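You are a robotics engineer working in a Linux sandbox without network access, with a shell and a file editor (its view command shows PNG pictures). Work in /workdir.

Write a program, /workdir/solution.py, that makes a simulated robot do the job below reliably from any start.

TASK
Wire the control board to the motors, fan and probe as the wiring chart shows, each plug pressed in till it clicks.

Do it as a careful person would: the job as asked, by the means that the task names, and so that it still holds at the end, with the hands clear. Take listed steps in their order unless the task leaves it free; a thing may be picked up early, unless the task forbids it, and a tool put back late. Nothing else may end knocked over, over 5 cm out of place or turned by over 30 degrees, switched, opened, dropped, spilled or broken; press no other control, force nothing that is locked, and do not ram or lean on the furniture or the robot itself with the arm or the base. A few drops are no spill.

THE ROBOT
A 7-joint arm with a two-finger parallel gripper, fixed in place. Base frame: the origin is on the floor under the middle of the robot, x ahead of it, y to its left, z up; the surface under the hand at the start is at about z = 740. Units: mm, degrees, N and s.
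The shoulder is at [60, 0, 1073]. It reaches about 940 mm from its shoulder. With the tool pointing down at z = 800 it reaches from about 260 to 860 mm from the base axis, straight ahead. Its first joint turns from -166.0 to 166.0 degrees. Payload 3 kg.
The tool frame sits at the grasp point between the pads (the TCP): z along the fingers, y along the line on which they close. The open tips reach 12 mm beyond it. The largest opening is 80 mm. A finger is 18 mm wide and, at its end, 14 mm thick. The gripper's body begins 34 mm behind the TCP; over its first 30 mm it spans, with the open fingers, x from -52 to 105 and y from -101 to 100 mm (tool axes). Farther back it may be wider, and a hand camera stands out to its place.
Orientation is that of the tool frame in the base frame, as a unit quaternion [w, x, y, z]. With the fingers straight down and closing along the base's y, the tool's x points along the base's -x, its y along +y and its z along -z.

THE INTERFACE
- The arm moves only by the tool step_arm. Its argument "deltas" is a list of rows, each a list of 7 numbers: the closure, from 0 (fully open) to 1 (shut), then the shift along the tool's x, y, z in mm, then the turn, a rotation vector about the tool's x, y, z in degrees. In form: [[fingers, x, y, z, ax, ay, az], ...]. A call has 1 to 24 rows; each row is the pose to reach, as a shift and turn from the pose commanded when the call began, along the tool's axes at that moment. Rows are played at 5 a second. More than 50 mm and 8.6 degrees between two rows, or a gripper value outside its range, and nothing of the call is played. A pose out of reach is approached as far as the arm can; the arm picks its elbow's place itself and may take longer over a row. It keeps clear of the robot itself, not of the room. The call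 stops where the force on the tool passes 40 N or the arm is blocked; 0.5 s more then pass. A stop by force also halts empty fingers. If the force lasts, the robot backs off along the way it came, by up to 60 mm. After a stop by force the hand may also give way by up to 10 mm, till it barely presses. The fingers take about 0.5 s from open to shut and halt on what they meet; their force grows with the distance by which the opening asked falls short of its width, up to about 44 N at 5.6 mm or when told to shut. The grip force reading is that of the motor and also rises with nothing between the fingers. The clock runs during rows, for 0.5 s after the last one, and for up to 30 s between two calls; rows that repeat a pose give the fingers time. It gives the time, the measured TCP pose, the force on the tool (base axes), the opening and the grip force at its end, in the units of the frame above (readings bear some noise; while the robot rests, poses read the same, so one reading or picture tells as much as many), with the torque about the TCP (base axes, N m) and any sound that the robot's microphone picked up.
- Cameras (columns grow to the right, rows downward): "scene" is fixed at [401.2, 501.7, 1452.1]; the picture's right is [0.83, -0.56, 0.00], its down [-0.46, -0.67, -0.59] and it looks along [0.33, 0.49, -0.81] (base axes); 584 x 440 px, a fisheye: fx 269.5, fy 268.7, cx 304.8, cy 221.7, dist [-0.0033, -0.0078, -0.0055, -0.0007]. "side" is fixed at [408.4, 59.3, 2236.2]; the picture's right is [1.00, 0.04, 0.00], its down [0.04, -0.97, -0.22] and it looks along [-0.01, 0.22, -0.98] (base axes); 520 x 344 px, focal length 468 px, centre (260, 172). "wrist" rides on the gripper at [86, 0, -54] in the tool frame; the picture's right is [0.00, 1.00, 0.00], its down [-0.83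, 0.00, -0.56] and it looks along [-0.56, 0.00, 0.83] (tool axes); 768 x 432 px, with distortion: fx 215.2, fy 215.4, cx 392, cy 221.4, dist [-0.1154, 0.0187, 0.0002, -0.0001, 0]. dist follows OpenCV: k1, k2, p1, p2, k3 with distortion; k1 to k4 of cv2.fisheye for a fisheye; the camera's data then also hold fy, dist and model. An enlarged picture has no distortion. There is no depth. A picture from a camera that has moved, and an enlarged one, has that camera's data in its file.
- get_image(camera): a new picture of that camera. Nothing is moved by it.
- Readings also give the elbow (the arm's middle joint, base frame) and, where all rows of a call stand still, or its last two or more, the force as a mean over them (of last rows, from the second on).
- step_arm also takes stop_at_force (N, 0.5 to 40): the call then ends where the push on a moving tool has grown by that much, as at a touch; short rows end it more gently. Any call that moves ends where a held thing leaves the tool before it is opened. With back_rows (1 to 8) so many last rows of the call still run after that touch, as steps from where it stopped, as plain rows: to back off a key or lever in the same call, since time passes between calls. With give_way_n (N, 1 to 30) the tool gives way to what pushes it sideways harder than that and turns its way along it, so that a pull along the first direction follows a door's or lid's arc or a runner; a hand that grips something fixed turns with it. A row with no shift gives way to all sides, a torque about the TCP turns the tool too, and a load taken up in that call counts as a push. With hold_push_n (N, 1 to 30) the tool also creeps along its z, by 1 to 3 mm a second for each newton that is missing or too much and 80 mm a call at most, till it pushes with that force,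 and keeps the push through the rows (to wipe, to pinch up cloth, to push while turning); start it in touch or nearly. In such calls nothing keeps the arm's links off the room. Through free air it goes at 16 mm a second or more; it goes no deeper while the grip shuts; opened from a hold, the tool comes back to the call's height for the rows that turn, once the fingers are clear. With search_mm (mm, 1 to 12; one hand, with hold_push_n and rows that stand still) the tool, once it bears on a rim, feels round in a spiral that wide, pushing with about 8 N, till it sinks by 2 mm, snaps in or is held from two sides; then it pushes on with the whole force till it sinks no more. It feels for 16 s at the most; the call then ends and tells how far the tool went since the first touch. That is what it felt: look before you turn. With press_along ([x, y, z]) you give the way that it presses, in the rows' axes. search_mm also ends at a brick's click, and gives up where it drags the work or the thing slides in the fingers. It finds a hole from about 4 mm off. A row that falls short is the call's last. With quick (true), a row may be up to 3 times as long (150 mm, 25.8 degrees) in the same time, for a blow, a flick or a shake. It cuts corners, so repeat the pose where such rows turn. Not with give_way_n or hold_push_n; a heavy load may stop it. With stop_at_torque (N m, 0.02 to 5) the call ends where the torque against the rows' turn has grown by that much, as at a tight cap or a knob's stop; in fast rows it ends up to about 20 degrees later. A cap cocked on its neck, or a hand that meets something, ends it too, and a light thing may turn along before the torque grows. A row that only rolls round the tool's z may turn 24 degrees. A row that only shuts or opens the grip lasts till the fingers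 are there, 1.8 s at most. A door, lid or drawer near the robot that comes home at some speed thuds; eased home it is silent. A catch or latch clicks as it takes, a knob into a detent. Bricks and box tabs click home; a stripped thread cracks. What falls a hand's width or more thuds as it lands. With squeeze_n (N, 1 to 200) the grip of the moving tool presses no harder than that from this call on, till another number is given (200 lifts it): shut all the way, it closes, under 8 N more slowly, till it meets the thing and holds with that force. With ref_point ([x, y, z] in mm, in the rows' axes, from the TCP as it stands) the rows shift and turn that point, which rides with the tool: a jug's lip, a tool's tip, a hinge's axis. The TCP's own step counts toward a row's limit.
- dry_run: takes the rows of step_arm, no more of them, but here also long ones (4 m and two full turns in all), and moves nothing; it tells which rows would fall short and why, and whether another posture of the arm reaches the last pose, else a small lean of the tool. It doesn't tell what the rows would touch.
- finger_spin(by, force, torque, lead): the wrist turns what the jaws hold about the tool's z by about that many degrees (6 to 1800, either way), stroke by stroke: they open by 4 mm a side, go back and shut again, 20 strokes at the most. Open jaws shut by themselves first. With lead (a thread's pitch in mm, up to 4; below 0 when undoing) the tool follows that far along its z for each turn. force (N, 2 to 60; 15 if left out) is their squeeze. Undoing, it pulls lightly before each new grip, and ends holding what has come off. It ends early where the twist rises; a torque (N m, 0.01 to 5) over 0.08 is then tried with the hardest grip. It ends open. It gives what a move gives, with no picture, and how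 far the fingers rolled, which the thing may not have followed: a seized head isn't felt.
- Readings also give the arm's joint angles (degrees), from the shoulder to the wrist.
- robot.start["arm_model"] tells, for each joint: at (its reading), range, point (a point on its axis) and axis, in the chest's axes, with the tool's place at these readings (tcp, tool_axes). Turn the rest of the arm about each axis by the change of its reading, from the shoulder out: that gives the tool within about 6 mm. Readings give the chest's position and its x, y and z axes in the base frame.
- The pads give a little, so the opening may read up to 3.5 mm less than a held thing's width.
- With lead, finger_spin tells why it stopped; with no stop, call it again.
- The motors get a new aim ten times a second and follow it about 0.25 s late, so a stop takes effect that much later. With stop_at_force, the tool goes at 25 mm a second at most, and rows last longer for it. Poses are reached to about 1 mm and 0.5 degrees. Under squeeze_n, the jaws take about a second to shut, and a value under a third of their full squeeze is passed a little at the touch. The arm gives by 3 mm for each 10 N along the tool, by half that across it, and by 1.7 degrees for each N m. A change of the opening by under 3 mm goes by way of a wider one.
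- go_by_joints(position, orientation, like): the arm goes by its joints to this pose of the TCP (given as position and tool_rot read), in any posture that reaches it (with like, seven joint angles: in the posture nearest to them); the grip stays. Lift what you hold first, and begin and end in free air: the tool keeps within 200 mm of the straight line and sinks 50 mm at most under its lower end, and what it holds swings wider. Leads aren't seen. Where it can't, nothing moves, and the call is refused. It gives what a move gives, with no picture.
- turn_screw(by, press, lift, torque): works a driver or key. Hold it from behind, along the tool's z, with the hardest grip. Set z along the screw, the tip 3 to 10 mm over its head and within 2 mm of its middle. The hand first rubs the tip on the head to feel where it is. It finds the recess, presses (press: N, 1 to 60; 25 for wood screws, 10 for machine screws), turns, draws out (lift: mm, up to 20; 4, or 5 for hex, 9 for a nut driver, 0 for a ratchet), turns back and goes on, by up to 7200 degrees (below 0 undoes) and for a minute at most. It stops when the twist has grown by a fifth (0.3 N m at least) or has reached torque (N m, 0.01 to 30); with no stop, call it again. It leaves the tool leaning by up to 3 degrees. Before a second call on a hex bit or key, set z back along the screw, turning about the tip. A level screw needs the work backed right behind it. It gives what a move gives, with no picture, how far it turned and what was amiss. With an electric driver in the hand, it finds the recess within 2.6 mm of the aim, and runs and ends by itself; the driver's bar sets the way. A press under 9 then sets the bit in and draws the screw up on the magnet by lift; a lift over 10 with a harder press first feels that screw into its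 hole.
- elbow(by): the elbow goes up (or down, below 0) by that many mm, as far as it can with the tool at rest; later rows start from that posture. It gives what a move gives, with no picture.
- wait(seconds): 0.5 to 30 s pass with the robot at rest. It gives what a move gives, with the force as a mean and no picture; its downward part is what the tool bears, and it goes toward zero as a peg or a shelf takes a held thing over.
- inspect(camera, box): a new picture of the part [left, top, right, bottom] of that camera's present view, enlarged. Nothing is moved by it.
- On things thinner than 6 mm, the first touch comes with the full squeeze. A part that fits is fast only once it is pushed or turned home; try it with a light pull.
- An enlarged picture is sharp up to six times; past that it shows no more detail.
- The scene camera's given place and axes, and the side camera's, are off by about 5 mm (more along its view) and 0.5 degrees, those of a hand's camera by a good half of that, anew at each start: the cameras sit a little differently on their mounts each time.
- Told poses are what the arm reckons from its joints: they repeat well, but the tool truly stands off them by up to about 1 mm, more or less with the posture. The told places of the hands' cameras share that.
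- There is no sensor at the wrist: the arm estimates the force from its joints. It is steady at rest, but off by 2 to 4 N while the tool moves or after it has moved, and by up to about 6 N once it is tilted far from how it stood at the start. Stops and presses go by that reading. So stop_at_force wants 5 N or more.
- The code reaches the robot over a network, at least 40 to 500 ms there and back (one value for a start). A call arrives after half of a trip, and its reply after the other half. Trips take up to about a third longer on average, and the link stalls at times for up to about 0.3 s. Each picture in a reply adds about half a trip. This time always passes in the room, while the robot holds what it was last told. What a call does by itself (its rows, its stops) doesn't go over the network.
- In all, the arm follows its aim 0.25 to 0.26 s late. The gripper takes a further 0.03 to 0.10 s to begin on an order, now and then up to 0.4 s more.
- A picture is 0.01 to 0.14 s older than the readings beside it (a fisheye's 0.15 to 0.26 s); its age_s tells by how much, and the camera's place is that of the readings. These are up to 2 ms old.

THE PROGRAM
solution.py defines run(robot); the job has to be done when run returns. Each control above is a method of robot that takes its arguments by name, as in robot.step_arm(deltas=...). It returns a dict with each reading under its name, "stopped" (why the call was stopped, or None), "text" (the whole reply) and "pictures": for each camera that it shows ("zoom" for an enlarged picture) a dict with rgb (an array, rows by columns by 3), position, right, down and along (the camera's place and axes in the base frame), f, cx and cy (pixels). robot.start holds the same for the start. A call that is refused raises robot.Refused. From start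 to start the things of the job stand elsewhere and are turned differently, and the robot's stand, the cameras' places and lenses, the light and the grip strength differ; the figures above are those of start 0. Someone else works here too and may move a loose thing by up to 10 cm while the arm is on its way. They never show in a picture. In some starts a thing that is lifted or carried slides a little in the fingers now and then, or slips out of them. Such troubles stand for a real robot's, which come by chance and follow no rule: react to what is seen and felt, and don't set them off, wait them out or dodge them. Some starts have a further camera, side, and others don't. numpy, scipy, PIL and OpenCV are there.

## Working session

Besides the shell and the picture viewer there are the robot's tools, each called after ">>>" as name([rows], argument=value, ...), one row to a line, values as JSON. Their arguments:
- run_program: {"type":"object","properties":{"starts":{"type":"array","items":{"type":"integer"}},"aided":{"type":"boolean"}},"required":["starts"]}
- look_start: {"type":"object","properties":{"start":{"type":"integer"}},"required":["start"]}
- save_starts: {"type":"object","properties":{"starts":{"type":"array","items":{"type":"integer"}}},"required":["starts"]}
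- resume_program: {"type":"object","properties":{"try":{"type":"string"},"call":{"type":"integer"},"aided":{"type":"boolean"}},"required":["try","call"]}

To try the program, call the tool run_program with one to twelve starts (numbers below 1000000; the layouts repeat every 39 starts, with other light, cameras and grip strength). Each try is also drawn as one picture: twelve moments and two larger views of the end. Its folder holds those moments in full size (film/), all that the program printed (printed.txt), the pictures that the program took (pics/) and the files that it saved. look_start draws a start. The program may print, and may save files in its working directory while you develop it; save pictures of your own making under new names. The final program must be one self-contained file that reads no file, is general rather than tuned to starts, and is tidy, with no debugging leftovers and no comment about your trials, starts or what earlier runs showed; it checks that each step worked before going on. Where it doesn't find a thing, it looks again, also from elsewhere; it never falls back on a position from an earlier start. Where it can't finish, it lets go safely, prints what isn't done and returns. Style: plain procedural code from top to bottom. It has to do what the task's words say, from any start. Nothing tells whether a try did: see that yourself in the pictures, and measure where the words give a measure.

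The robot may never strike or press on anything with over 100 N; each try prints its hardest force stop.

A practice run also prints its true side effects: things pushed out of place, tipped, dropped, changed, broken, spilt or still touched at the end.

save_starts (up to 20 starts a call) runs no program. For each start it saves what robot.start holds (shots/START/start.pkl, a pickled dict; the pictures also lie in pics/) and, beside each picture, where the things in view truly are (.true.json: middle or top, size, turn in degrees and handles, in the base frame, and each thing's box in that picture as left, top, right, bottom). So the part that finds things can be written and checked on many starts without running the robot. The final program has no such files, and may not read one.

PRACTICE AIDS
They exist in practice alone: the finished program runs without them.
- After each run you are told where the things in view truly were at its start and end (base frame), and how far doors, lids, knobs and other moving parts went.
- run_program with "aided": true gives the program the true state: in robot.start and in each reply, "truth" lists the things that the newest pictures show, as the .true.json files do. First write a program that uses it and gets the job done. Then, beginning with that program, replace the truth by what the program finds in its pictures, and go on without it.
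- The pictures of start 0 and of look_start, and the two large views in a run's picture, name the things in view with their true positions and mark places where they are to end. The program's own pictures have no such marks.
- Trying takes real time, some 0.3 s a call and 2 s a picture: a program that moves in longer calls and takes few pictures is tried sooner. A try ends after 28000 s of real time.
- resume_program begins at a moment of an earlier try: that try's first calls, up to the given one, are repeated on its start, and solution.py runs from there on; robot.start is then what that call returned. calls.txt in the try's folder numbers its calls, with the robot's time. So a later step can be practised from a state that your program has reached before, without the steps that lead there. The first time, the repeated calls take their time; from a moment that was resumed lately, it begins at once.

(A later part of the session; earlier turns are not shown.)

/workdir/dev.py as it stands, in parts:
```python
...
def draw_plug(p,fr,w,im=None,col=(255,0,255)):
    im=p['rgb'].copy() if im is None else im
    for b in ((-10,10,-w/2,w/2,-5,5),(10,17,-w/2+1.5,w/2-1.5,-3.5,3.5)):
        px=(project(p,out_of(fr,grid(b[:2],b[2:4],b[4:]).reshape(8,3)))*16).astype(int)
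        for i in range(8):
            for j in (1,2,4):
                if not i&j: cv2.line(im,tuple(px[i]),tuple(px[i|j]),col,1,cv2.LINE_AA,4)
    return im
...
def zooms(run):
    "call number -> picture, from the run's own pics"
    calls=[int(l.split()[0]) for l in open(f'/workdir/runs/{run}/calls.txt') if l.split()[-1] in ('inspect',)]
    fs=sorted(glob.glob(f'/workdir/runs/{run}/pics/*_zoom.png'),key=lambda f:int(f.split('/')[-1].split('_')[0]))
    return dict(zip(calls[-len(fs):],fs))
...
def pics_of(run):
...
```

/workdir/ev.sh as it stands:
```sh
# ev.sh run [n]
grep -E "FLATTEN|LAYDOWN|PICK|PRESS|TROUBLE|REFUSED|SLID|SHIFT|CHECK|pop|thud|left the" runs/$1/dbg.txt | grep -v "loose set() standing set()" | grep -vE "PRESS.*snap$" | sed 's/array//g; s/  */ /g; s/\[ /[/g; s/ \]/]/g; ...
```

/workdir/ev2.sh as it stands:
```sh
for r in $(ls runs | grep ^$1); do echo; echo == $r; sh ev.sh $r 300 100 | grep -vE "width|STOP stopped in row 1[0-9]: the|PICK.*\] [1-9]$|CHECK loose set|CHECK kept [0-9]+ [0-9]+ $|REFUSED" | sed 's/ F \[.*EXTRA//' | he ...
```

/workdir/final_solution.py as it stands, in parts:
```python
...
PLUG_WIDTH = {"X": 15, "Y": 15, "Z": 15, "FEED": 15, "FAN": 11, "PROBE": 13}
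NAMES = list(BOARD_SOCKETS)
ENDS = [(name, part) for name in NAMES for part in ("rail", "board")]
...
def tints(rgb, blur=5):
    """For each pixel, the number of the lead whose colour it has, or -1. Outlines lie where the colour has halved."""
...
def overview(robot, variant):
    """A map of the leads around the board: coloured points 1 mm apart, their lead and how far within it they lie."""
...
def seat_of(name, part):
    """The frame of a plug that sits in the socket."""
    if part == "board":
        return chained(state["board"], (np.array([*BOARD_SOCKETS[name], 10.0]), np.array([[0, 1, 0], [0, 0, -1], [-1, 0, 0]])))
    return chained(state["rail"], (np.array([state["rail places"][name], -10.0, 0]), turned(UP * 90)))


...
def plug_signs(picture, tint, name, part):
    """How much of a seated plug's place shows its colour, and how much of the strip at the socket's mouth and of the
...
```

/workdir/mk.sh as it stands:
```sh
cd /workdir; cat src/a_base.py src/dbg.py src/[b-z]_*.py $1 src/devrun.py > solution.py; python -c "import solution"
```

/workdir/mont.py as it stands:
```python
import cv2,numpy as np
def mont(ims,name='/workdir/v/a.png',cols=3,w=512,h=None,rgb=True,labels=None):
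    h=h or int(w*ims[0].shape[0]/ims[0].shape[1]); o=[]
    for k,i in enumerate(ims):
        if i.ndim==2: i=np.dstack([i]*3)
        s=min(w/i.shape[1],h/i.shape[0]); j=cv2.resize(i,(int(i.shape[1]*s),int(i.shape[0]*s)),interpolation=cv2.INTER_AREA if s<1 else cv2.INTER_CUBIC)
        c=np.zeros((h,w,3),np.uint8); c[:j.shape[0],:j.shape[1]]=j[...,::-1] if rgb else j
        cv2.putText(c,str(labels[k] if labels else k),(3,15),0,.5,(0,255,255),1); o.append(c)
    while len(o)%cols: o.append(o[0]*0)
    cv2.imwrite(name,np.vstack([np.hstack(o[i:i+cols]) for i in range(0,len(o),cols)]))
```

View /workdir/v/a.png

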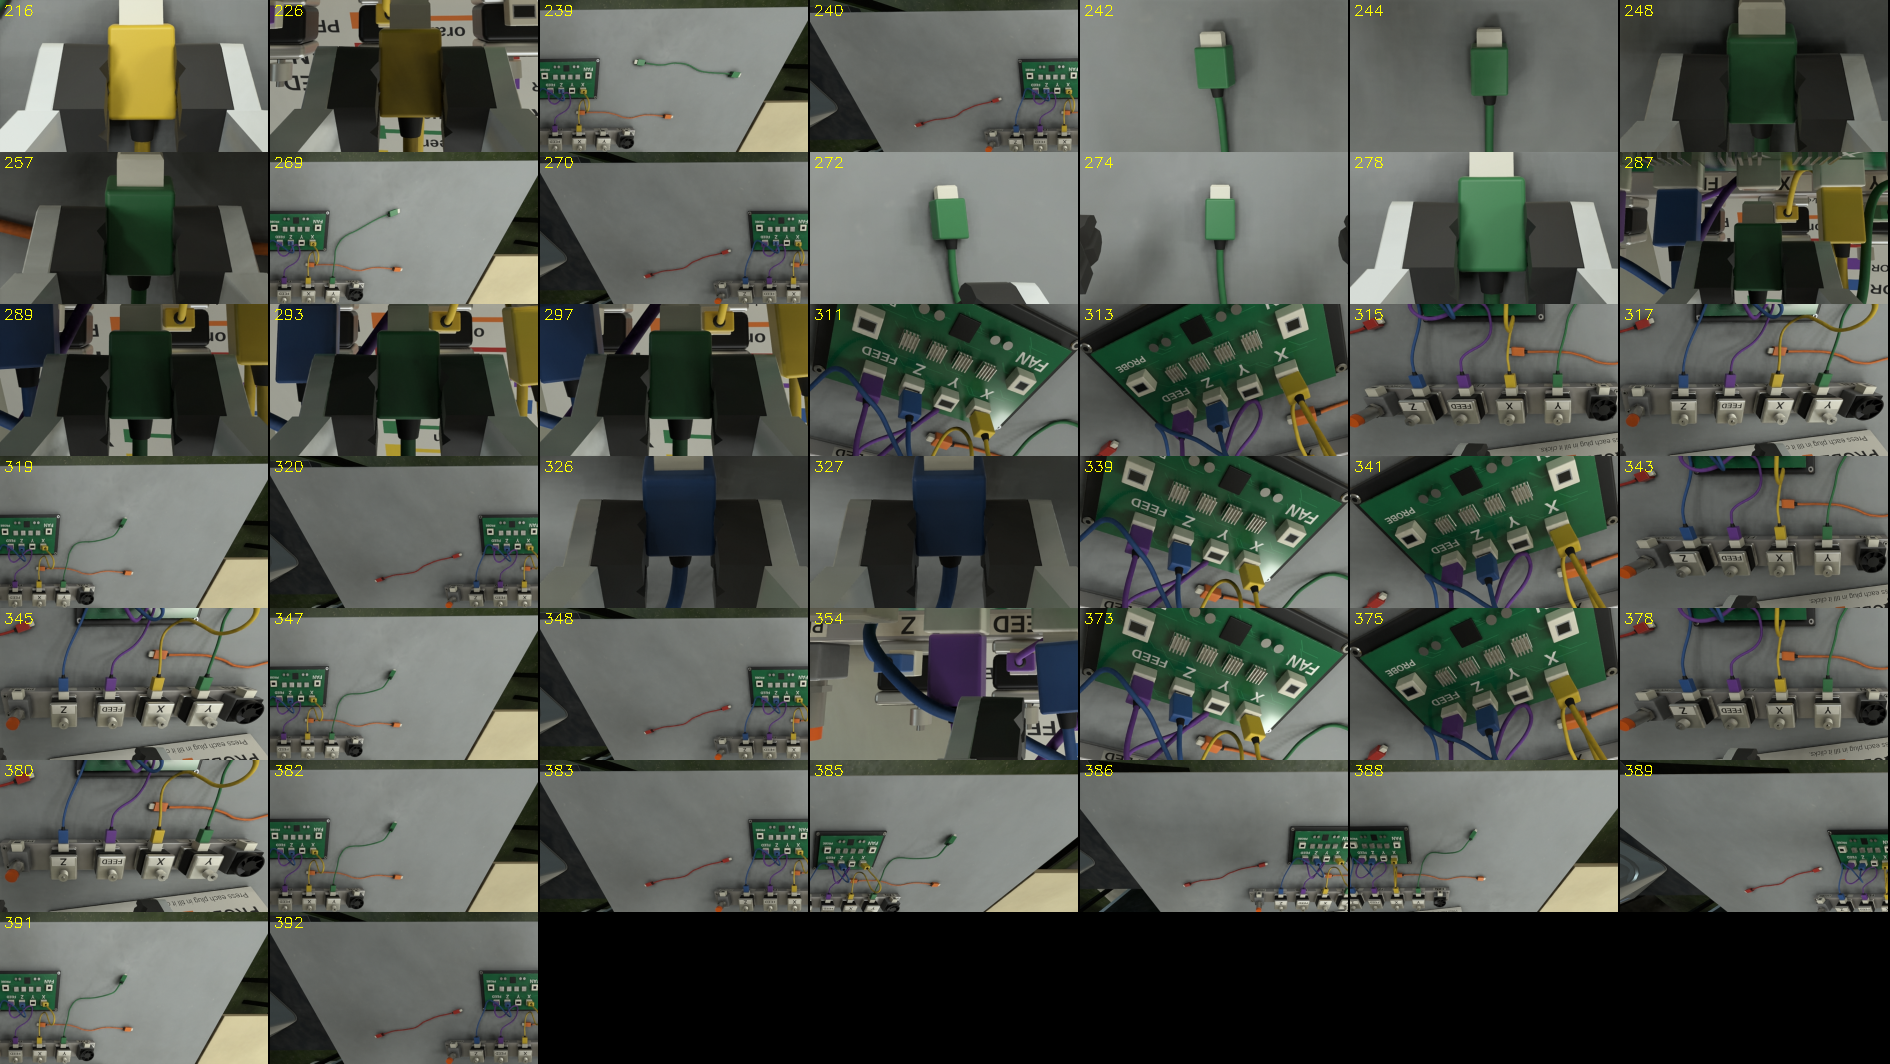

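```bash
cd /workdir && cat > t62.py <<'EOF'
from dev import *
run=sys.argv[1]; P=pics_of(run); cs=list(P)
def DBGMAP(*a): pass
def set_white(c):
    global go_look,photo
    L=[P[c](),P[c+1]()]; keep=go_look,photo; go_look=lambda *a:None; photo=lambda *a:L.pop(0); t=overview(None,0); go_look,photo=keep; return t
set_white(int(sys.argv[2]))
ims=[];lab=[]
for c0 in map(int,sys.argv[3:]):
    k=cs.index(c0); S={e:[] for e in ENDS}
    for c,part in zip(cs[k:k+4],('board','board','rail','rail')):
        p=P[c](); t=tints(p['rgb'])
        for n in NAMES: S[n,part].append(plug_signs(p,t,n,part))
        if part=='board':
            im=p['rgb'].copy()
            for n in NAMES: im=draw_plug(p,seat_of(n,part),PLUG_WIDTH[n],im)
            ims.append(im); lab.append(str(c))
    print(c0)
    for e in ENDS:
        s=np.array(S[e]).T
        if s[0].max()>.25: print('  ',e,s[0],s[1],s[2],'' if s[1].max()>.2 and s[2].min()>.6 else 'NOT HOME')
mont(ims,cols=2,w=860,labels=lab)
EOF
python t62.py 056_start458 269 311 339 373
```

```text
Traceback (most recent call last):
  File "/workdir/src/a_base.py", line 332, in swing_to
    note(robot.go_by_joints(position=pose[0].tolist(), orientation=orientation.tolist(), like=posture.tolist()))
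         ^^^^^^^^^^^^^^^^^^
AttributeError: 'NoneType' object has no attribute 'go_by_joints'

During handling of the above exception, another exception occurred:

Traceback (most recent call last):
  File "/workdir/t62.py", line 7, in <module>
    set_white(int(sys.argv[2]))
    ~~~~~~~~~^^^^^^^^^^^^^^^^^^
  File "/workdir/t62.py", line 6, in set_white
    L=[P[c](),P[c+1]()]; keep=go_look,photo; go_look=lambda *a:None; photo=lambda *a:L.pop(0); t=overview(None,0); go_look,photo=keep; return t
                                                                                                 ~~~~~~~~^^^^^^^^
  File "/workdir/src/c_leads.py", line 40, in overview
    go_look(robot, out_of(board, [x, 20, level]), ahead(), pitch, 420)
    ~~~~~~~^^^^^^^^^^^^^^^^^^^^^^^^^^^^^^^^^^^^^^^^^^^^^^^^^^^^^^^^^^^
  File "/workdir/src/a_base.py", line 390, in go_look
    return follow(robot, [pose])
  File "/workdir/src/a_base.py", line 352, in follow
    swing_to(robot, pose, posture)
    ~~~~~~~~^^^^^^^^^^^^^^^^^^^^^^
  File "/workdir/src/a_base.py", line 333, in swing_to
    except robot.Refused:
           ^^^^^^^^^^^^^
AttributeError: 'NoneType' object has no attribute 'Refused'
```

View /workdir/v/a.png

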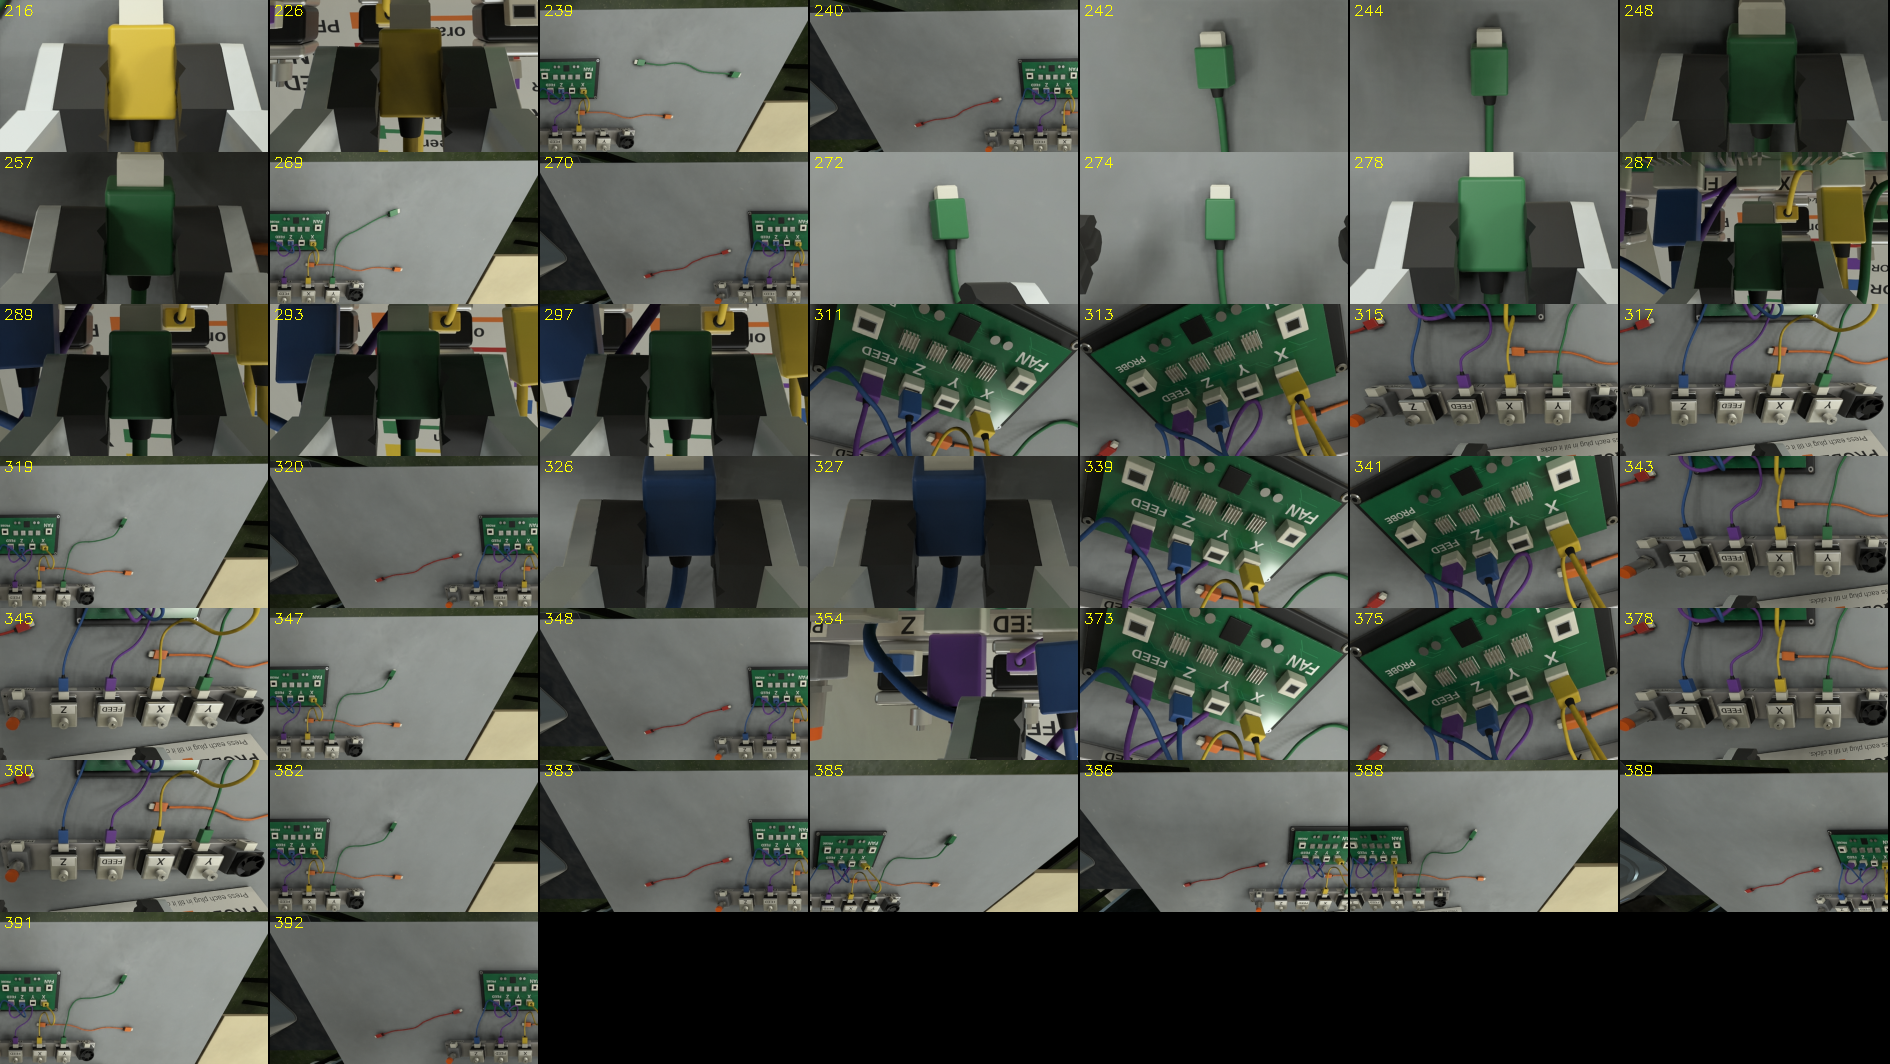

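```bash
cd /workdir && cat >> dev.py <<'EOF'
def table_of(P,c):
    global go_look,photo,DBGMAP
    DBGMAP=lambda *a:None
    L=[P[c](),P[c+1]()]; keep=go_look,photo; go_look=lambda *a:None; photo=lambda *a:L.pop(0); t=overview(None,0); go_look,photo=keep; return t
EOF
sed -i '3,6d' t62.py && sed -i 's/^set_white(int(sys.argv\[2\]))/table_of(P,int(sys.argv[2]))/' t62.py && python t62.py 056_start458 269 311 339 373
```

```text
311
   ('X', 'rail') [1. 1.] [1. 1.] [1. 1.] 
   ('X', 'board') [1. 1.] [0.98 0.93] [1. 1.] 
   ('Y', 'rail') [1. 1.] [1. 1.] [1. 1.] 
   ('Y', 'board') [0.52 0.04] [0. 0.] [0. 0.] NOT HOME
   ('Z', 'rail') [1. 1.] [1. 1.] [1. 1.] 
   ('Z', 'board') [1. 1.] [0. 0.] [0.16 0.09] NOT HOME
   ('FEED', 'rail') [1. 1.] [1. 1.] [1. 1.] 
   ('FEED', 'board') [0.97 0.99] [0.96 0.96] [1. 1.] 
339
   ('X', 'rail') [1. 1.] [1. 1.] [1. 1.] 
   ('X', 'board') [1. 1.] [0.81 0.92] [1. 1.] 
   ('Y', 'rail') [1. 1.] [1. 1.] [1. 1.] 
   ('Y', 'board') [0.54 0.04] [0. 0.] [0. 0.] NOT HOME
   ('Z', 'rail') [1. 1.] [1. 1.] [1. 1.] 
   ('Z', 'board') [1. 1.] [0. 0.] [0.02 0.21] NOT HOME
   ('FEED', 'rail') [1. 1.] [1. 1.] [1. 1.] 
   ('FEED', 'board') [0.94 0.97] [0.66 0.98] [1. 1.] 
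373
   ('X', 'rail') [1. 1.] [1. 1.] [1. 1.] 
   ('X', 'board') [1. 1.] [1. 1.] [1. 1.] 
   ('Y', 'rail') [1. 1.] [1. 1.] [1. 1.] 
   ('Y', 'board') [0.54 0.01] [0. 0.] [0. 0.] NOT HOME
   ('Z', 'rail') [1. 1.] [1. 1.] [1. 1.] 
   ('Z', 'board') [1. 1.] [0. 0.] [0.54 0.31] NOT HOME
   ('FEED', 'rail') [1. 1.] [1. 1.] [1. 1.] 
   ('FEED', 'board') [0.9  0.99] [1. 1.] [1. 1.] 
```

View /workdir/v/a.png

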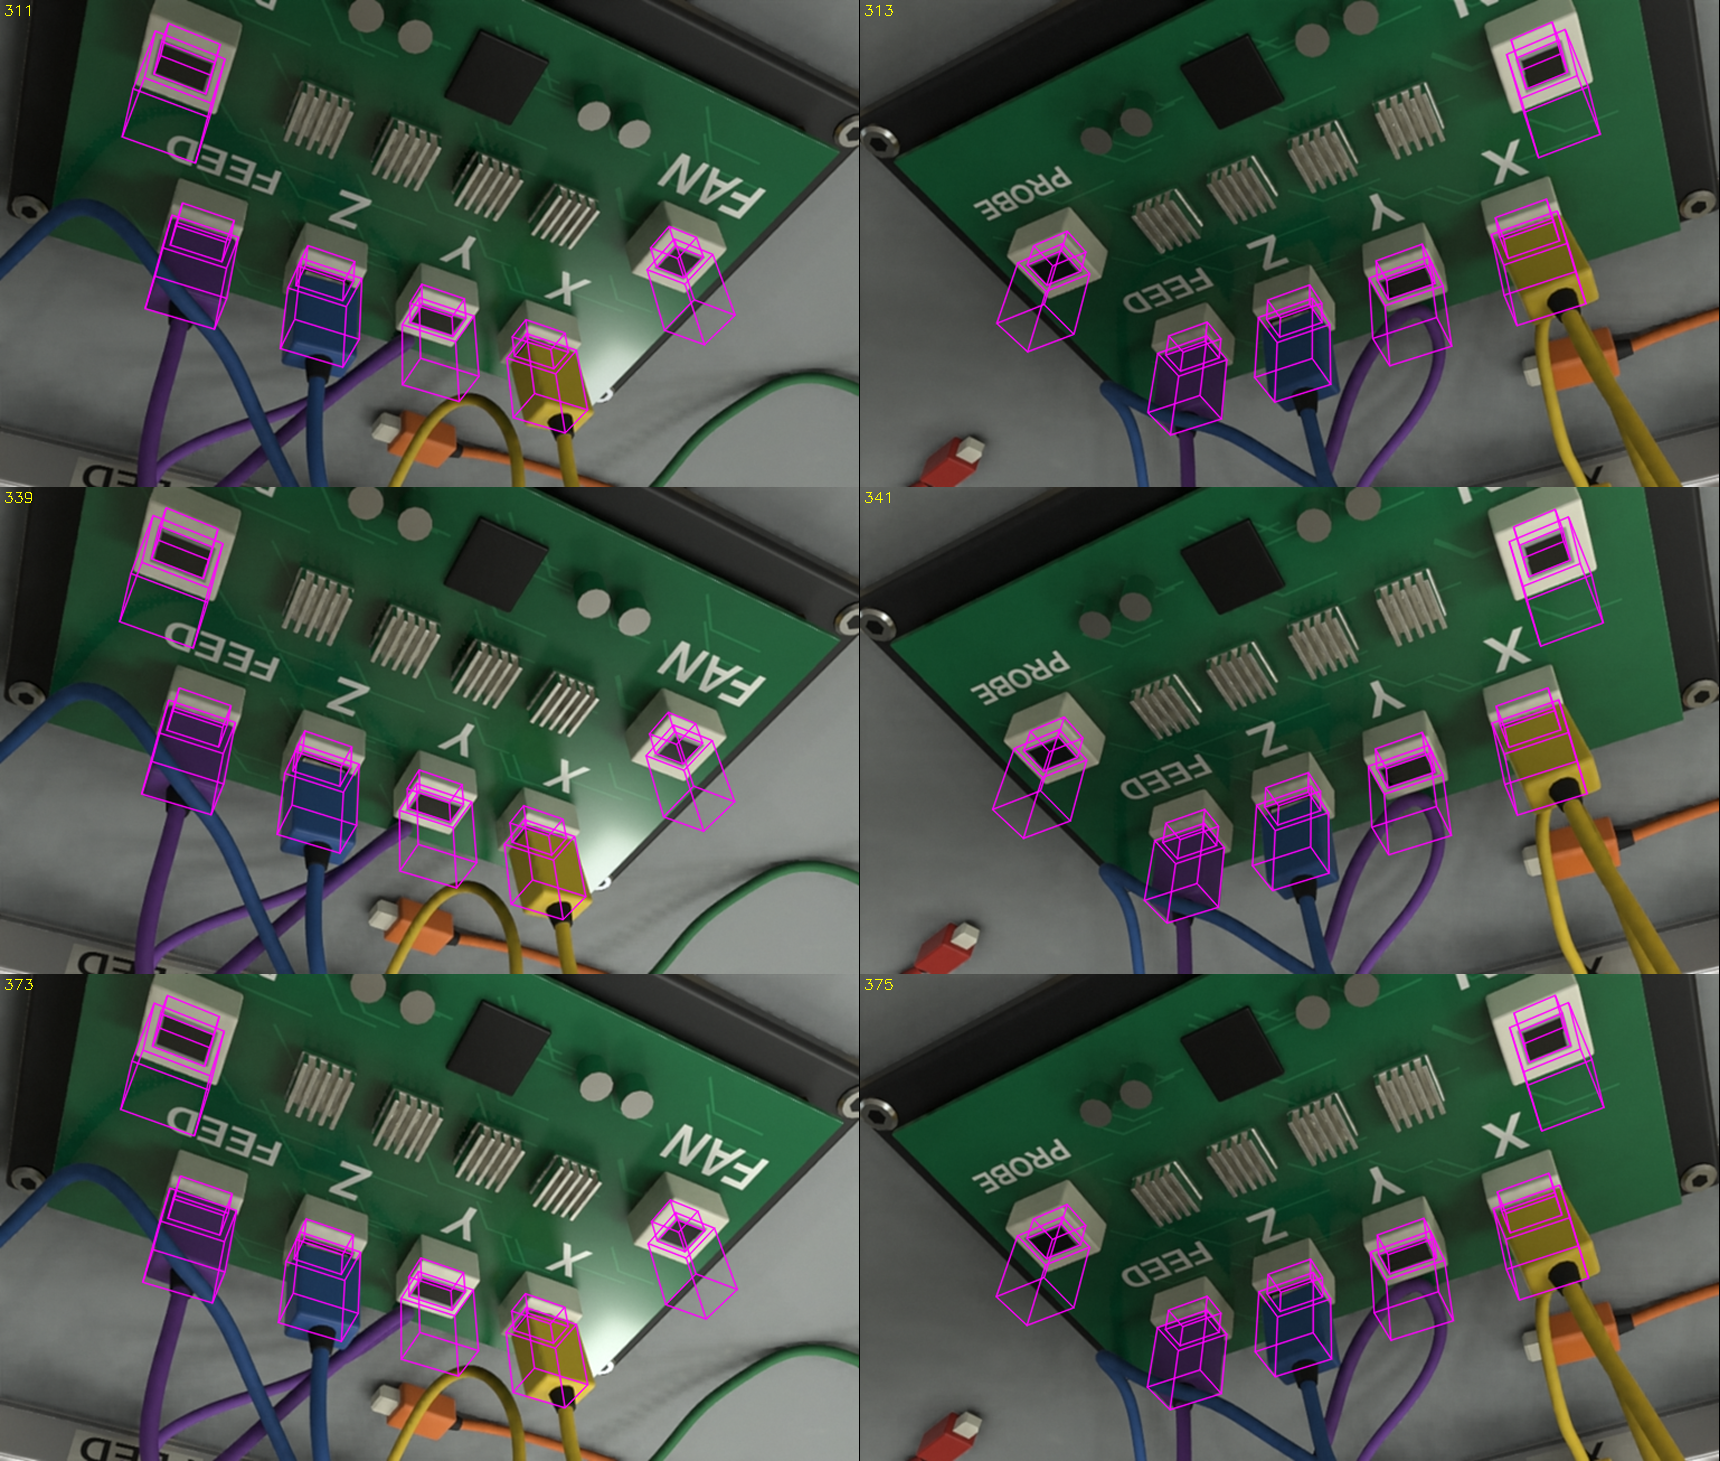

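```bash
cd /workdir && sed -n 283,372p runs/056_start458/calls.txt | awk '{printf "%s:%s:%s ",$1,$2,substr($4,1,2)}'; echo; cat fake.py; cat > t63.py <<'EOF'
from dev import *
run=sys.argv[1]; Z=zooms(run); cs=list(map(int,sys.argv[2:]))
mont([cv2.imread(Z[c]) for c in cs],cols=3,w=620,rgb=False,labels=[str(c) for c in cs])
EOF
python t63.py 056_start458 278 287 289 293 297 354; grep -h "PRESS Y board" runs/0[45]*/dbg.txt | grep -v snap | head -30; grep -h "PRESS Y board" runs/0[45]*/dbg.txt | wc -l
```

```text
283:416.8:go 284:418.9:go 285:419.9:st 286:421.1:st 287:421.1:in 288:422.6:st 289:422.7:in 290:423.6:st 291:441.2:st 292:442.2:st 293:442.3:in 294:443.3:st 295:446.0:st 296:446.8:st 297:446.9:in 298:447.8:st 299:464.8:st 300:465.6:st 301:467.0:st 302:469.9:go 303:471.9:go 304:475.6:st 305:476.8:st 306:478.0:st 307:479.0:st 308:480.6:go 309:482.0:st 310:485.5:go 311:485.6:in 312:488.2:go 313:488.3:in 314:492.2:go 315:492.2:in 316:494.1:go 317:494.2:in 318:496.8:go 319:496.9:in 320:497.1:in 321:502.8:go 322:504.1:st 323:505.7:st 324:506.9:st 325:508.7:st 326:508.8:in 327:509.1:in 328:510.0:st 329:513.8:st 330:514.8:st 331:515.8:st 332:517.6:st 333:518.8:st 334:520.2:st 335:521.2:st 336:522.4:go 337:523.8:st 338:528.1:go 339:528.2:in 340:531.2:go 341:531.3:in 342:535.0:go 343:535.0:in 344:536.8:go 345:536.9:in 346:538.8:go 347:538.9:in 348:539.1:in 349:541.8:go 350:543.7:go 351:546.6:go 352:548.0:st 353:550.2:st 354:550.3:in 355:551.6:st 356:552.4:st 357:554.1:st 358:554.9:st 359:556.5:st 360:557.3:st 361:559.0:st 362:559.7:st 363:561.2:st 364:562.0:st 365:563.5:st 366:566.7:st 367:567.8:st 368:569.2:st 369:570.2:st 370:572.9:go 371:574.3:st 372:576.9:go 

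LIMIT[0]=900
_look=look_at_sockets; DONE=[]
def look_at_sockets(robot):
    present,standing,home=_look(robot)
    if len(state["plugged"])==12 and len(DONE)<2:
        name=NAMES[(int(robot.start["position"][0]*10)+3*len(DONE))%6]; DONE.append(name); DBG("SHIFT fake",name); home.discard((name,"board"))
    return present,standing,home
[325 580.5] PRESS Y board [-6.9 -0.3 -2.6] 
[265 407.4] PRESS Y board [-3.8 -0.8 -0.9] 
[405 706.6] PRESS Y board [-6.8  3.6  7.1] 7 
63
```

View /workdir/v/a.png

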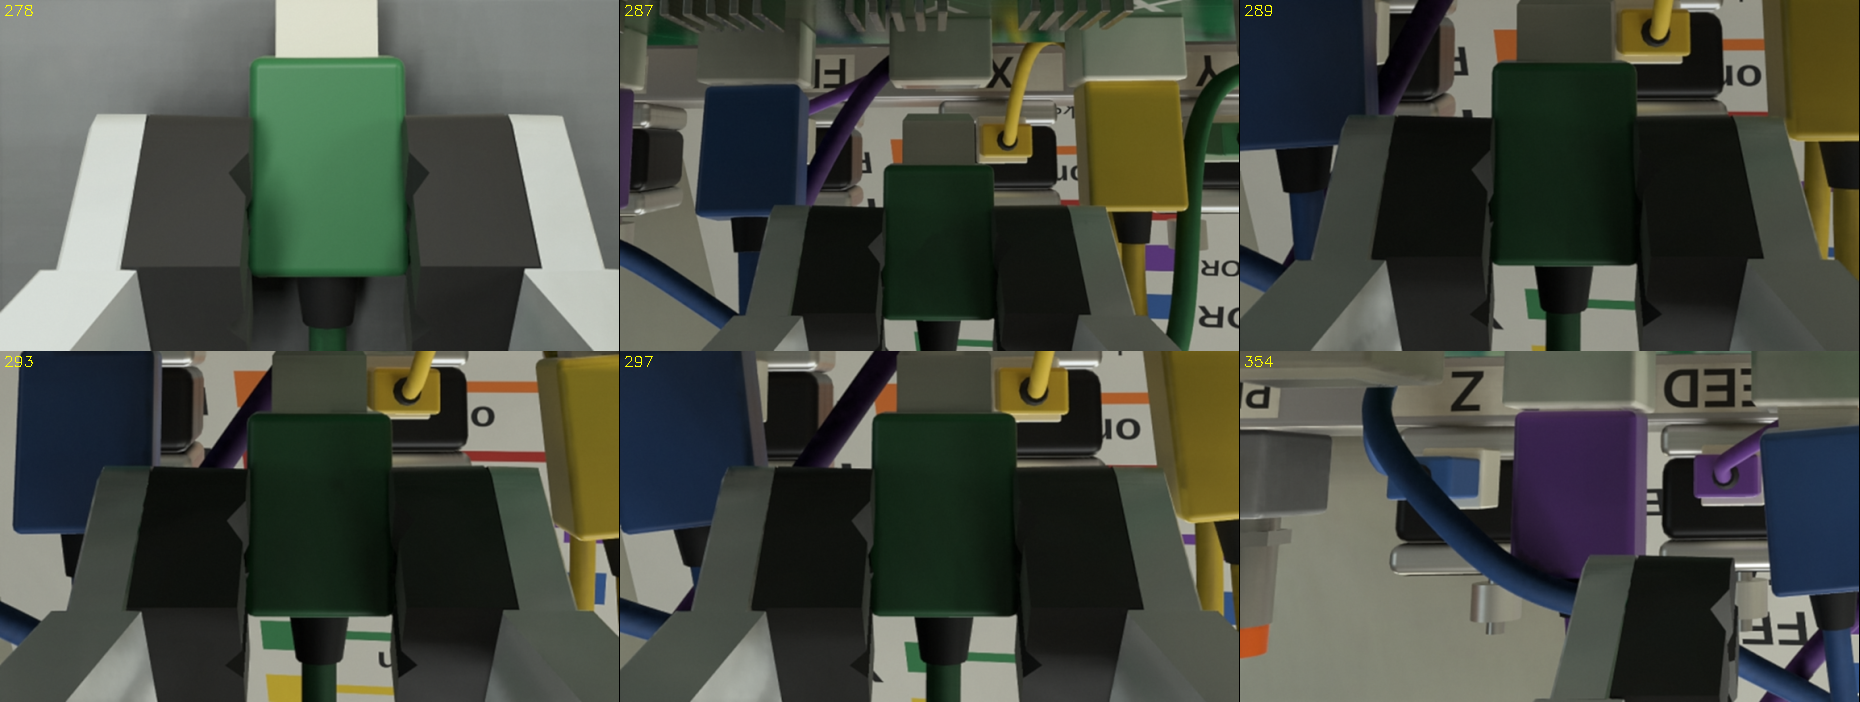

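```bash
cd /workdir && sh mk.sh
```

```text
(no output)
```

>>> run_program(starts=[458,461,463,464])

```text
start 458: the program ran to its end; ended at 788 s after 505 calls; force stops 0; side effects: none; picture: runs/058_start458/film.png
truly, at the start (base frame, mm): yellow lead middle [645.0, 212.0, 742.0]; yellow plug middle [559.0, 321.0, 745.0], turned 40.0 degrees; yellow plug middle [731.0, 104.0, 745.0], turned -141.0 degrees; green lead middle [192.0, 707.0, 742.0]; green plug middle [109.0, 818.0, 745.0], turned 38.0 degrees; green plug middle [278.0, 599.0, 745.0], turned -142.0 degrees; blue lead middle [252.0, 673.0, 742.0]; blue plug middle [182.0, 793.0, 745.0], turned 31.0 degrees; blue plug middle [326.0, 556.0, 745.0], turned -149.0 degrees; purple lead middle [597.0, 275.0, 743.0]; purple plug middle [464.0, 308.0, 745.0], turned 72.0 degrees; purple plug middle [734.0, 270.0, 745.0], turned -84.0 degrees; red lead middle [728.0, 351.0, 742.0]; red plug middle [605.0, 415.0, 745.0], turned 62.0 degrees; red plug middle [849.0, 284.0, 745.0], turned -118.0 degrees; orange lead middle [399.0, 696.0, 742.0]
truly, at the end (base frame, mm): yellow lead middle [463.0, 557.0, 796.0]; yellow plug middle [523.0, 616.0, 776.0], turned -45.0 degrees; yellow plug middle [435.0, 542.0, 775.0], turned 135.0 degrees; green lead middle [434.0, 572.0, 792.0]; green plug middle [456.0, 519.0, 776.0], turned 135.0 degrees; green plug middle [471.0, 667.0, 776.0], turned -50.0 degrees; blue lead middle [523.0, 485.0, 782.0]; blue plug middle [478.0, 499.0, 775.0], turned 132.0 degrees; blue plug middle [625.0, 514.0, 776.0], turned -46.0 degrees; purple lead middle [504.0, 521.0, 785.0]; purple plug middle [574.0, 566.0, 776.0], turned -45.0 degrees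; purple plug middle [501.0, 478.0, 776.0], turned 134.0 degrees; red lead middle [408.0, 602.0, 780.0]; red plug middle [398.0, 522.0, 775.0], turned 135.0 degrees; red plug middle [421.0, 718.0, 776.0], turned -45.0 degrees; orange lead middle [559.0, 451.0, 778.0]
Setback: the plug did not click
All twelve plugs clicked home.

start 461: the program ran to its end; ended at 1184 s after 586 calls; force stops 1, the hardest at 40 N; side effects: none; picture: runs/058_start461/film.png
truly, at the start (base frame, mm): yellow lead middle [668.0, 196.0, 745.0]; yellow plug middle [542.0, 252.0, 745.0], turned 60.0 degrees; yellow plug middle [799.0, 152.0, 745.0], turned -105.0 degrees; green lead middle [300.0, 525.0, 742.0]; green plug middle [247.0, 653.0, 745.0], turned 23.0 degrees; green plug middle [357.0, 399.0, 745.0], turned -157.0 degrees; blue lead middle [237.0, 499.0, 742.0]; blue plug middle [170.0, 620.0, 745.0], turned 30.0 degrees; blue plug middle [309.0, 381.0, 745.0], turned -150.0 degrees; purple lead middle [676.0, 238.0, 743.0]; purple plug middle [631.0, 369.0, 745.0], turned 21.0 degrees; purple plug middle [718.0, 105.0, 745.0], turned -163.0 degrees; red lead middle [711.0, 153.0, 742.0]; red plug middle [648.0, 276.0, 745.0], turned 24.0 degrees; red plug middle [772.0, 29.0, 745.0], turned -153.0 degrees; orange lead middle [290.0, 656.0, 742.0]
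truly, at the end (base frame, mm): yellow lead middle [473.0, 463.0, 800.0]; yellow plug middle [555.0, 510.0, 776.0], turned -59.0 degrees; yellow plug middle [471.0, 436.0, 774.0], turned -45.0 degrees; green lead middle [465.0, 468.0, 791.0]; green plug middle [507.0, 561.0, 776.0], turned -45.0 degrees; green plug middle [491.0, 414.0, 775.0], turned 135.0 degrees; blue lead middle [568.0, 379.0, 791.0]; blue plug middle [513.0, 392.0, 775.0], turned 135.0 degrees; blue plug middle [660.0, 409.0, 776.0], turned -45.0 degrees; purple lead middle [543.0, 399.0, 785.0]; purple plug middle [535.0, 372.0, 775.0], turned 136.0 degrees; purple plug middle [609.0, 459.0, 776.0], turned -45.0 degrees; red lead middle [434.0, 500.0, 785.0]; red plug middle [433.0, 416.0, 775.0], turned 135.0 degrees; red plug middle [456.0, 612.0, 776.0], turned -45.0 degrees; orange lead middle [595.0, 341.0, 778.0]
Setback: the cable was missed
All twelve plugs clicked home.

start 463: the program ran to its end; ended at 790 s after 490 calls; force stops 0; side effects: none; picture: runs/058_start463/film.png
truly, at the start (base frame, mm): yellow lead middle [568.0, 128.0, 742.0]; yellow plug middle [454.0, 208.0, 745.0], turned 55.0 degrees; yellow plug middle [681.0, 49.0, 745.0], turned -125.0 degrees; green lead middle [141.0, 450.0, 742.0]; green plug middle [68.0, 568.0, 745.0], turned 33.0 degrees; green plug middle [218.0, 335.0, 745.0], turned -147.0 degrees; blue lead middle [217.0, 640.0, 743.0]; blue plug middle [135.0, 752.0, 745.0], turned 40.0 degrees; blue plug middle [282.0, 519.0, 745.0], turned -162.0 degrees; purple lead middle [524.0, 187.0, 742.0]; purple plug middle [421.0, 279.0, 745.0], turned 48.0 degrees; purple plug middle [628.0, 95.0, 745.0], turned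 -132.0 degrees; red lead middle [609.0, 202.0, 742.0]; red plug middle [490.0, 273.0, 745.0], turned 58.0 degrees; red plug middle [726.0, 127.0, 745.0], turned -122.0 degrees; orange lead middle [250.0, 591.0, 742.0]
truly, at the end (base frame, mm): yellow lead middle [369.0, 442.0, 788.0]; yellow plug middle [329.0, 435.0, 775.0], turned 135.0 degrees; yellow plug middle [417.0, 510.0, 776.0], turned -45.0 degrees; green lead middle [341.0, 465.0, 792.0]; green plug middle [366.0, 561.0, 776.0], turned -45.0 degrees; green plug middle [350.0, 413.0, 775.0], turned 135.0 degrees; blue lead middle [421.0, 374.0, 787.0]; blue plug middle [519.0, 408.0, 776.0], turned -45.0 degrees; blue plug middle [371.0, 392.0, 776.0], turned 135.0 degrees; purple lead middle [396.0, 407.0, 787.0]; purple plug middle [468.0, 459.0, 776.0], turned -45.0 degrees; purple plug middle [393.0, 372.0, 775.0], turned 135.0 degrees; red lead middle [302.0, 496.0, 780.0]; red plug middle [292.0, 416.0, 775.0], turned 135.0 degrees; red plug middle [315.0, 612.0, 776.0], turned -45.0 degrees; orange lead middle [453.0, 343.0, 781.0]
All twelve plugs clicked home.

start 464: the program ran to its end; ended at 732 s after 450 calls; force stops 0; side effects: none; picture: runs/058_start464/film.png
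truly, at the start (base frame, mm): yellow lead middle [728.0, 112.0, 742.0]; yellow plug middle [596.0, 153.0, 745.0], turned 73.0 degrees; yellow plug middle [861.0, 71.0, 745.0], turned -107.0 degrees; green lead middle [298.0, 390.0, 742.0]; green plug middle [211.0, 499.0, 745.0], turned 40.0 degrees; green plug middle [388.0, 285.0, 745.0], turned -140.0 degrees; blue lead middle [299.0, 572.0, 742.0]; blue plug middle [192.0, 660.0, 745.0], turned 52.0 degrees; blue plug middle [409.0, 488.0, 745.0], turned -128.0 degrees; purple lead middle [813.0, 207.0, 742.0]; purple plug middle [698.0, 284.0, 745.0], turned 57.0 degrees; purple plug middle [929.0, 131.0, 745.0], turned -123.0 degrees; red lead middle [791.0, 154.0, 742.0]; red plug middle [670.0, 220.0, 745.0], turned 60.0 degrees; red plug middle [910.0, 83.0, 745.0], turned -120.0 degrees; orange lead middle [332.0, 604.0, 742.0]
truly, at the end (base frame, mm): yellow lead middle [531.0, 418.0, 797.0]; yellow plug middle [594.0, 475.0, 776.0], turned -45.0 degrees; yellow plug middle [506.0, 400.0, 775.0], turned 135.0 degrees; green lead middle [507.0, 429.0, 789.0]; green plug middle [543.0, 526.0, 776.0], turned -45.0 degrees; green plug middle [527.0, 378.0, 775.0], turned 135.0 degrees; blue lead middle [595.0, 341.0, 786.0]; blue plug middle [548.0, 357.0, 775.0], turned 135.0 degrees; blue plug middle [695.0, 373.0, 776.0], turned -45.0 degrees; purple lead middle [571.0, 377.0, 786.0]; purple plug middle [570.0, 336.0, 775.0], turned 135.0 degrees; purple plug middle [645.0, 424.0, 776.0], turned -45.0 degrees; red lead middle [476.0, 463.0, 783.0]; red plug middle [492.0, 577.0, 776.0], turned -45.0 degrees; red plug middle [469.0, 381.0, 775.0], turned 135.0 degrees; orange lead middle [631.0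, 309.0, 778.0]
All twelve plugs clicked home.
```

```bash
cd /workdir; sh ev2.sh 057 60 | cut -c1-2000; grep -hE "PRESS|LINE" runs/057_start458/dbg.txt
```

```text
grep: runs/057_start458/dbg.txt: No such file or directory
```

```bash
cd /workdir && sh ev2.sh 058 60 | cut -c1-2000; echo; grep -hE "PRESS|LINE|FLUSH" runs/058_start458/dbg.txt; grep -hE "PRESS|LINE|FLUSH" runs/058_start461/dbg.txt | grep " X "; cat lg.sh
```

```text
== 058_start458
[267 416] PRESS Y board [-6 5 10] 7 ;[271 421] PRESS Y board [-12 -1 1] 7 ;[275 440] PRESS Y board [-6 0 8] 7 ;[276 441] TROUBLE the plug did not click;[278 441] LAYDOWN Y;[279 443] SHIFT to [npint6446];[298 472] PICK Y board [[-264 -50] 156] 0;[307 487] FLATTEN Y 10 [-14 89] 10;[308 488] LAYDOWN Y;[309 490] SHIFT to [npint6446 npint6461];[341 538] FLATTEN Y 3 [-0 -0] 15;
== 058_start461
[21 39] PICK X rail [[382 30] -62 [138 -77] 108] 0;[29 57] LAYDOWN PROBE;[82 163] PICK X board [[-232  62] 71] 0;[91 178] SHIFT X [-108 31 13] 41 23;[97 196] LAYDOWN X;[98 198] SHIFT to [npint6467];[119 243] PICK X board [[-40 100] -39 [-114 58] 74] 0;[128 259] SHIFT X [-108 29 33] 39 13;[134 277] TROUBLE the cable was missed;[153 309] PICK X board [[-39 105] -32 [-111 56] 80] 0;[162 324] SHIFT X [-105 29 30] -149 13;[167 337] LAYDOWN X;[168 339] SHIFT to [npint6467 npint6479];[290 588] PICK FEED rail [[119 65] 63 [360 -57] -114] 0;[298 604] LAYDOWN FAN;[458 927] FLATTEN PROBE 6 [-12 1] 13;[524 1062] FLATTEN FAN 6 [-14 2] 11;[568 1146] SLID [1 0 1];
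== 058_start463
[52 83] PICK X board [[-224 -17] 89] 0;[60 94] LAYDOWN PROBE;[83 134] PICK X board [[-224  -17] 89] 0;[92 150] FLATTEN PROBE 6 [-8 -0] 13;[95 152] LAYDOWN PROBE;[429 692] FLATTEN PROBE 6 [-17 -1] 13;
== 058_start464
[149 236] PICK FEED rail [[444 108] -78 [179 54] 101] 0;[158 250] SHIFT FEED [234 61 11] 67 23;[163 261] LAYDOWN FEED;[226 368] FLATTEN FEED 7 [-11 1] 15;

[41 71.9] PRESS FEED rail [0.3 0.5 0.5] 1 snap
[44 76.0] FLUSH FEED rail [0.3 0.3 0.4] 1 
[73 123.8] PRESS FEED board [ 0.1 -0.4  0.4] 2 snap
[76 128.1] FLUSH FEED board [ 0.1 -0.4  0.4] 2 
[104 169.4] PRESS Z rail [0.7 0.3 0.2] 3 snap
[107 173.3] FLUSH Z rail [0.8 0.1 0.3] 3 
[132 208.7] LINE -0.13
[136 215.6] PRESS Z board [ 0.3 -1.2  0.5] 4 snap
[139 219.9] FLUSH Z board [ 0.4 -1.2  0.7] 4 
[171 269.8] PRESS X rail [-0.2  0.2  0.4] 5 snap
[174 273.6] FLUSH X rail [-0.2  0.2  0.5] 5 
[203 315.6] PRESS X board [-1.1 -0.3  1.3] 6 snap
[206 319.9] FLUSH X board [-1.1 -0.3  1.3] 6 
[234 358.5] PRESS Y rail [-1.2  0.2 -0.1] 7 snap
[237 362.3] FLUSH Y rail [-1.2  0.2  0. ] 7 
[263 397.4] LINE -0.51
[267 416.8] PRESS Y board [-6.1  5.7 10. ] 7 
[271 421.7] PRESS Y board [-12.   -1.5   1.1] 7 
[275 440.6] PRESS Y board [-6.5  0.1  8.8] 7 
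[354 555.2] LINE -0.8
[358 561.6] PRESS Y board [-0.2  0.1 -0.2] 8 snap
[361 566.0] FLUSH Y board [-0.1 -0.1 -0.2] 8 
[391 613.9] PRESS FAN rail [-0.   0.1 -0.2] 9 snap
[394 618.1] FLUSH FAN rail [ 0.   0.1 -0.2] 9 
[423 659.8] PRESS FAN board [-0.3 -0.4  0.3] 10 snap
[426 663.9] FLUSH FAN board [-0.3 -0.4  0.3] 10 
[455 708.2] PRESS PROBE rail [0.8 0.2 0. ] 11 snap
[458 711.9] FLUSH PROBE rail [0.7 0.2 0. ] 11 
[486 760.4] PRESS PROBE board [ 0.3 -1.   2.6] 12 snap
[490 766.4] FLUSH PROBE board [ 0.6 -1.   0.5] 12 
[71 144.4] PRESS X rail [0.2 0.3 1. ] 1 snap
[74 149.7] FLUSH X rail [0.6 0.2 1.1] 1 
[210 433.6] PRESS X board [ 1.2 -0.4  0.2] 2 snap
[213 439.0] FLUSH X board [ 1.2 -0.3  0.3] 2 
# lg.sh run from to
awk -v a=$2 -v b=$3 '{n=substr($1,2)+0; if(n>=a&&n<=b)print}' runs/$1/dbg.txt | grep -v " park " | sed 's/array//g; s/  */ /g; s/\[ /[/g; s/ \]/]/g' | cut -c1-${4:-130}
```

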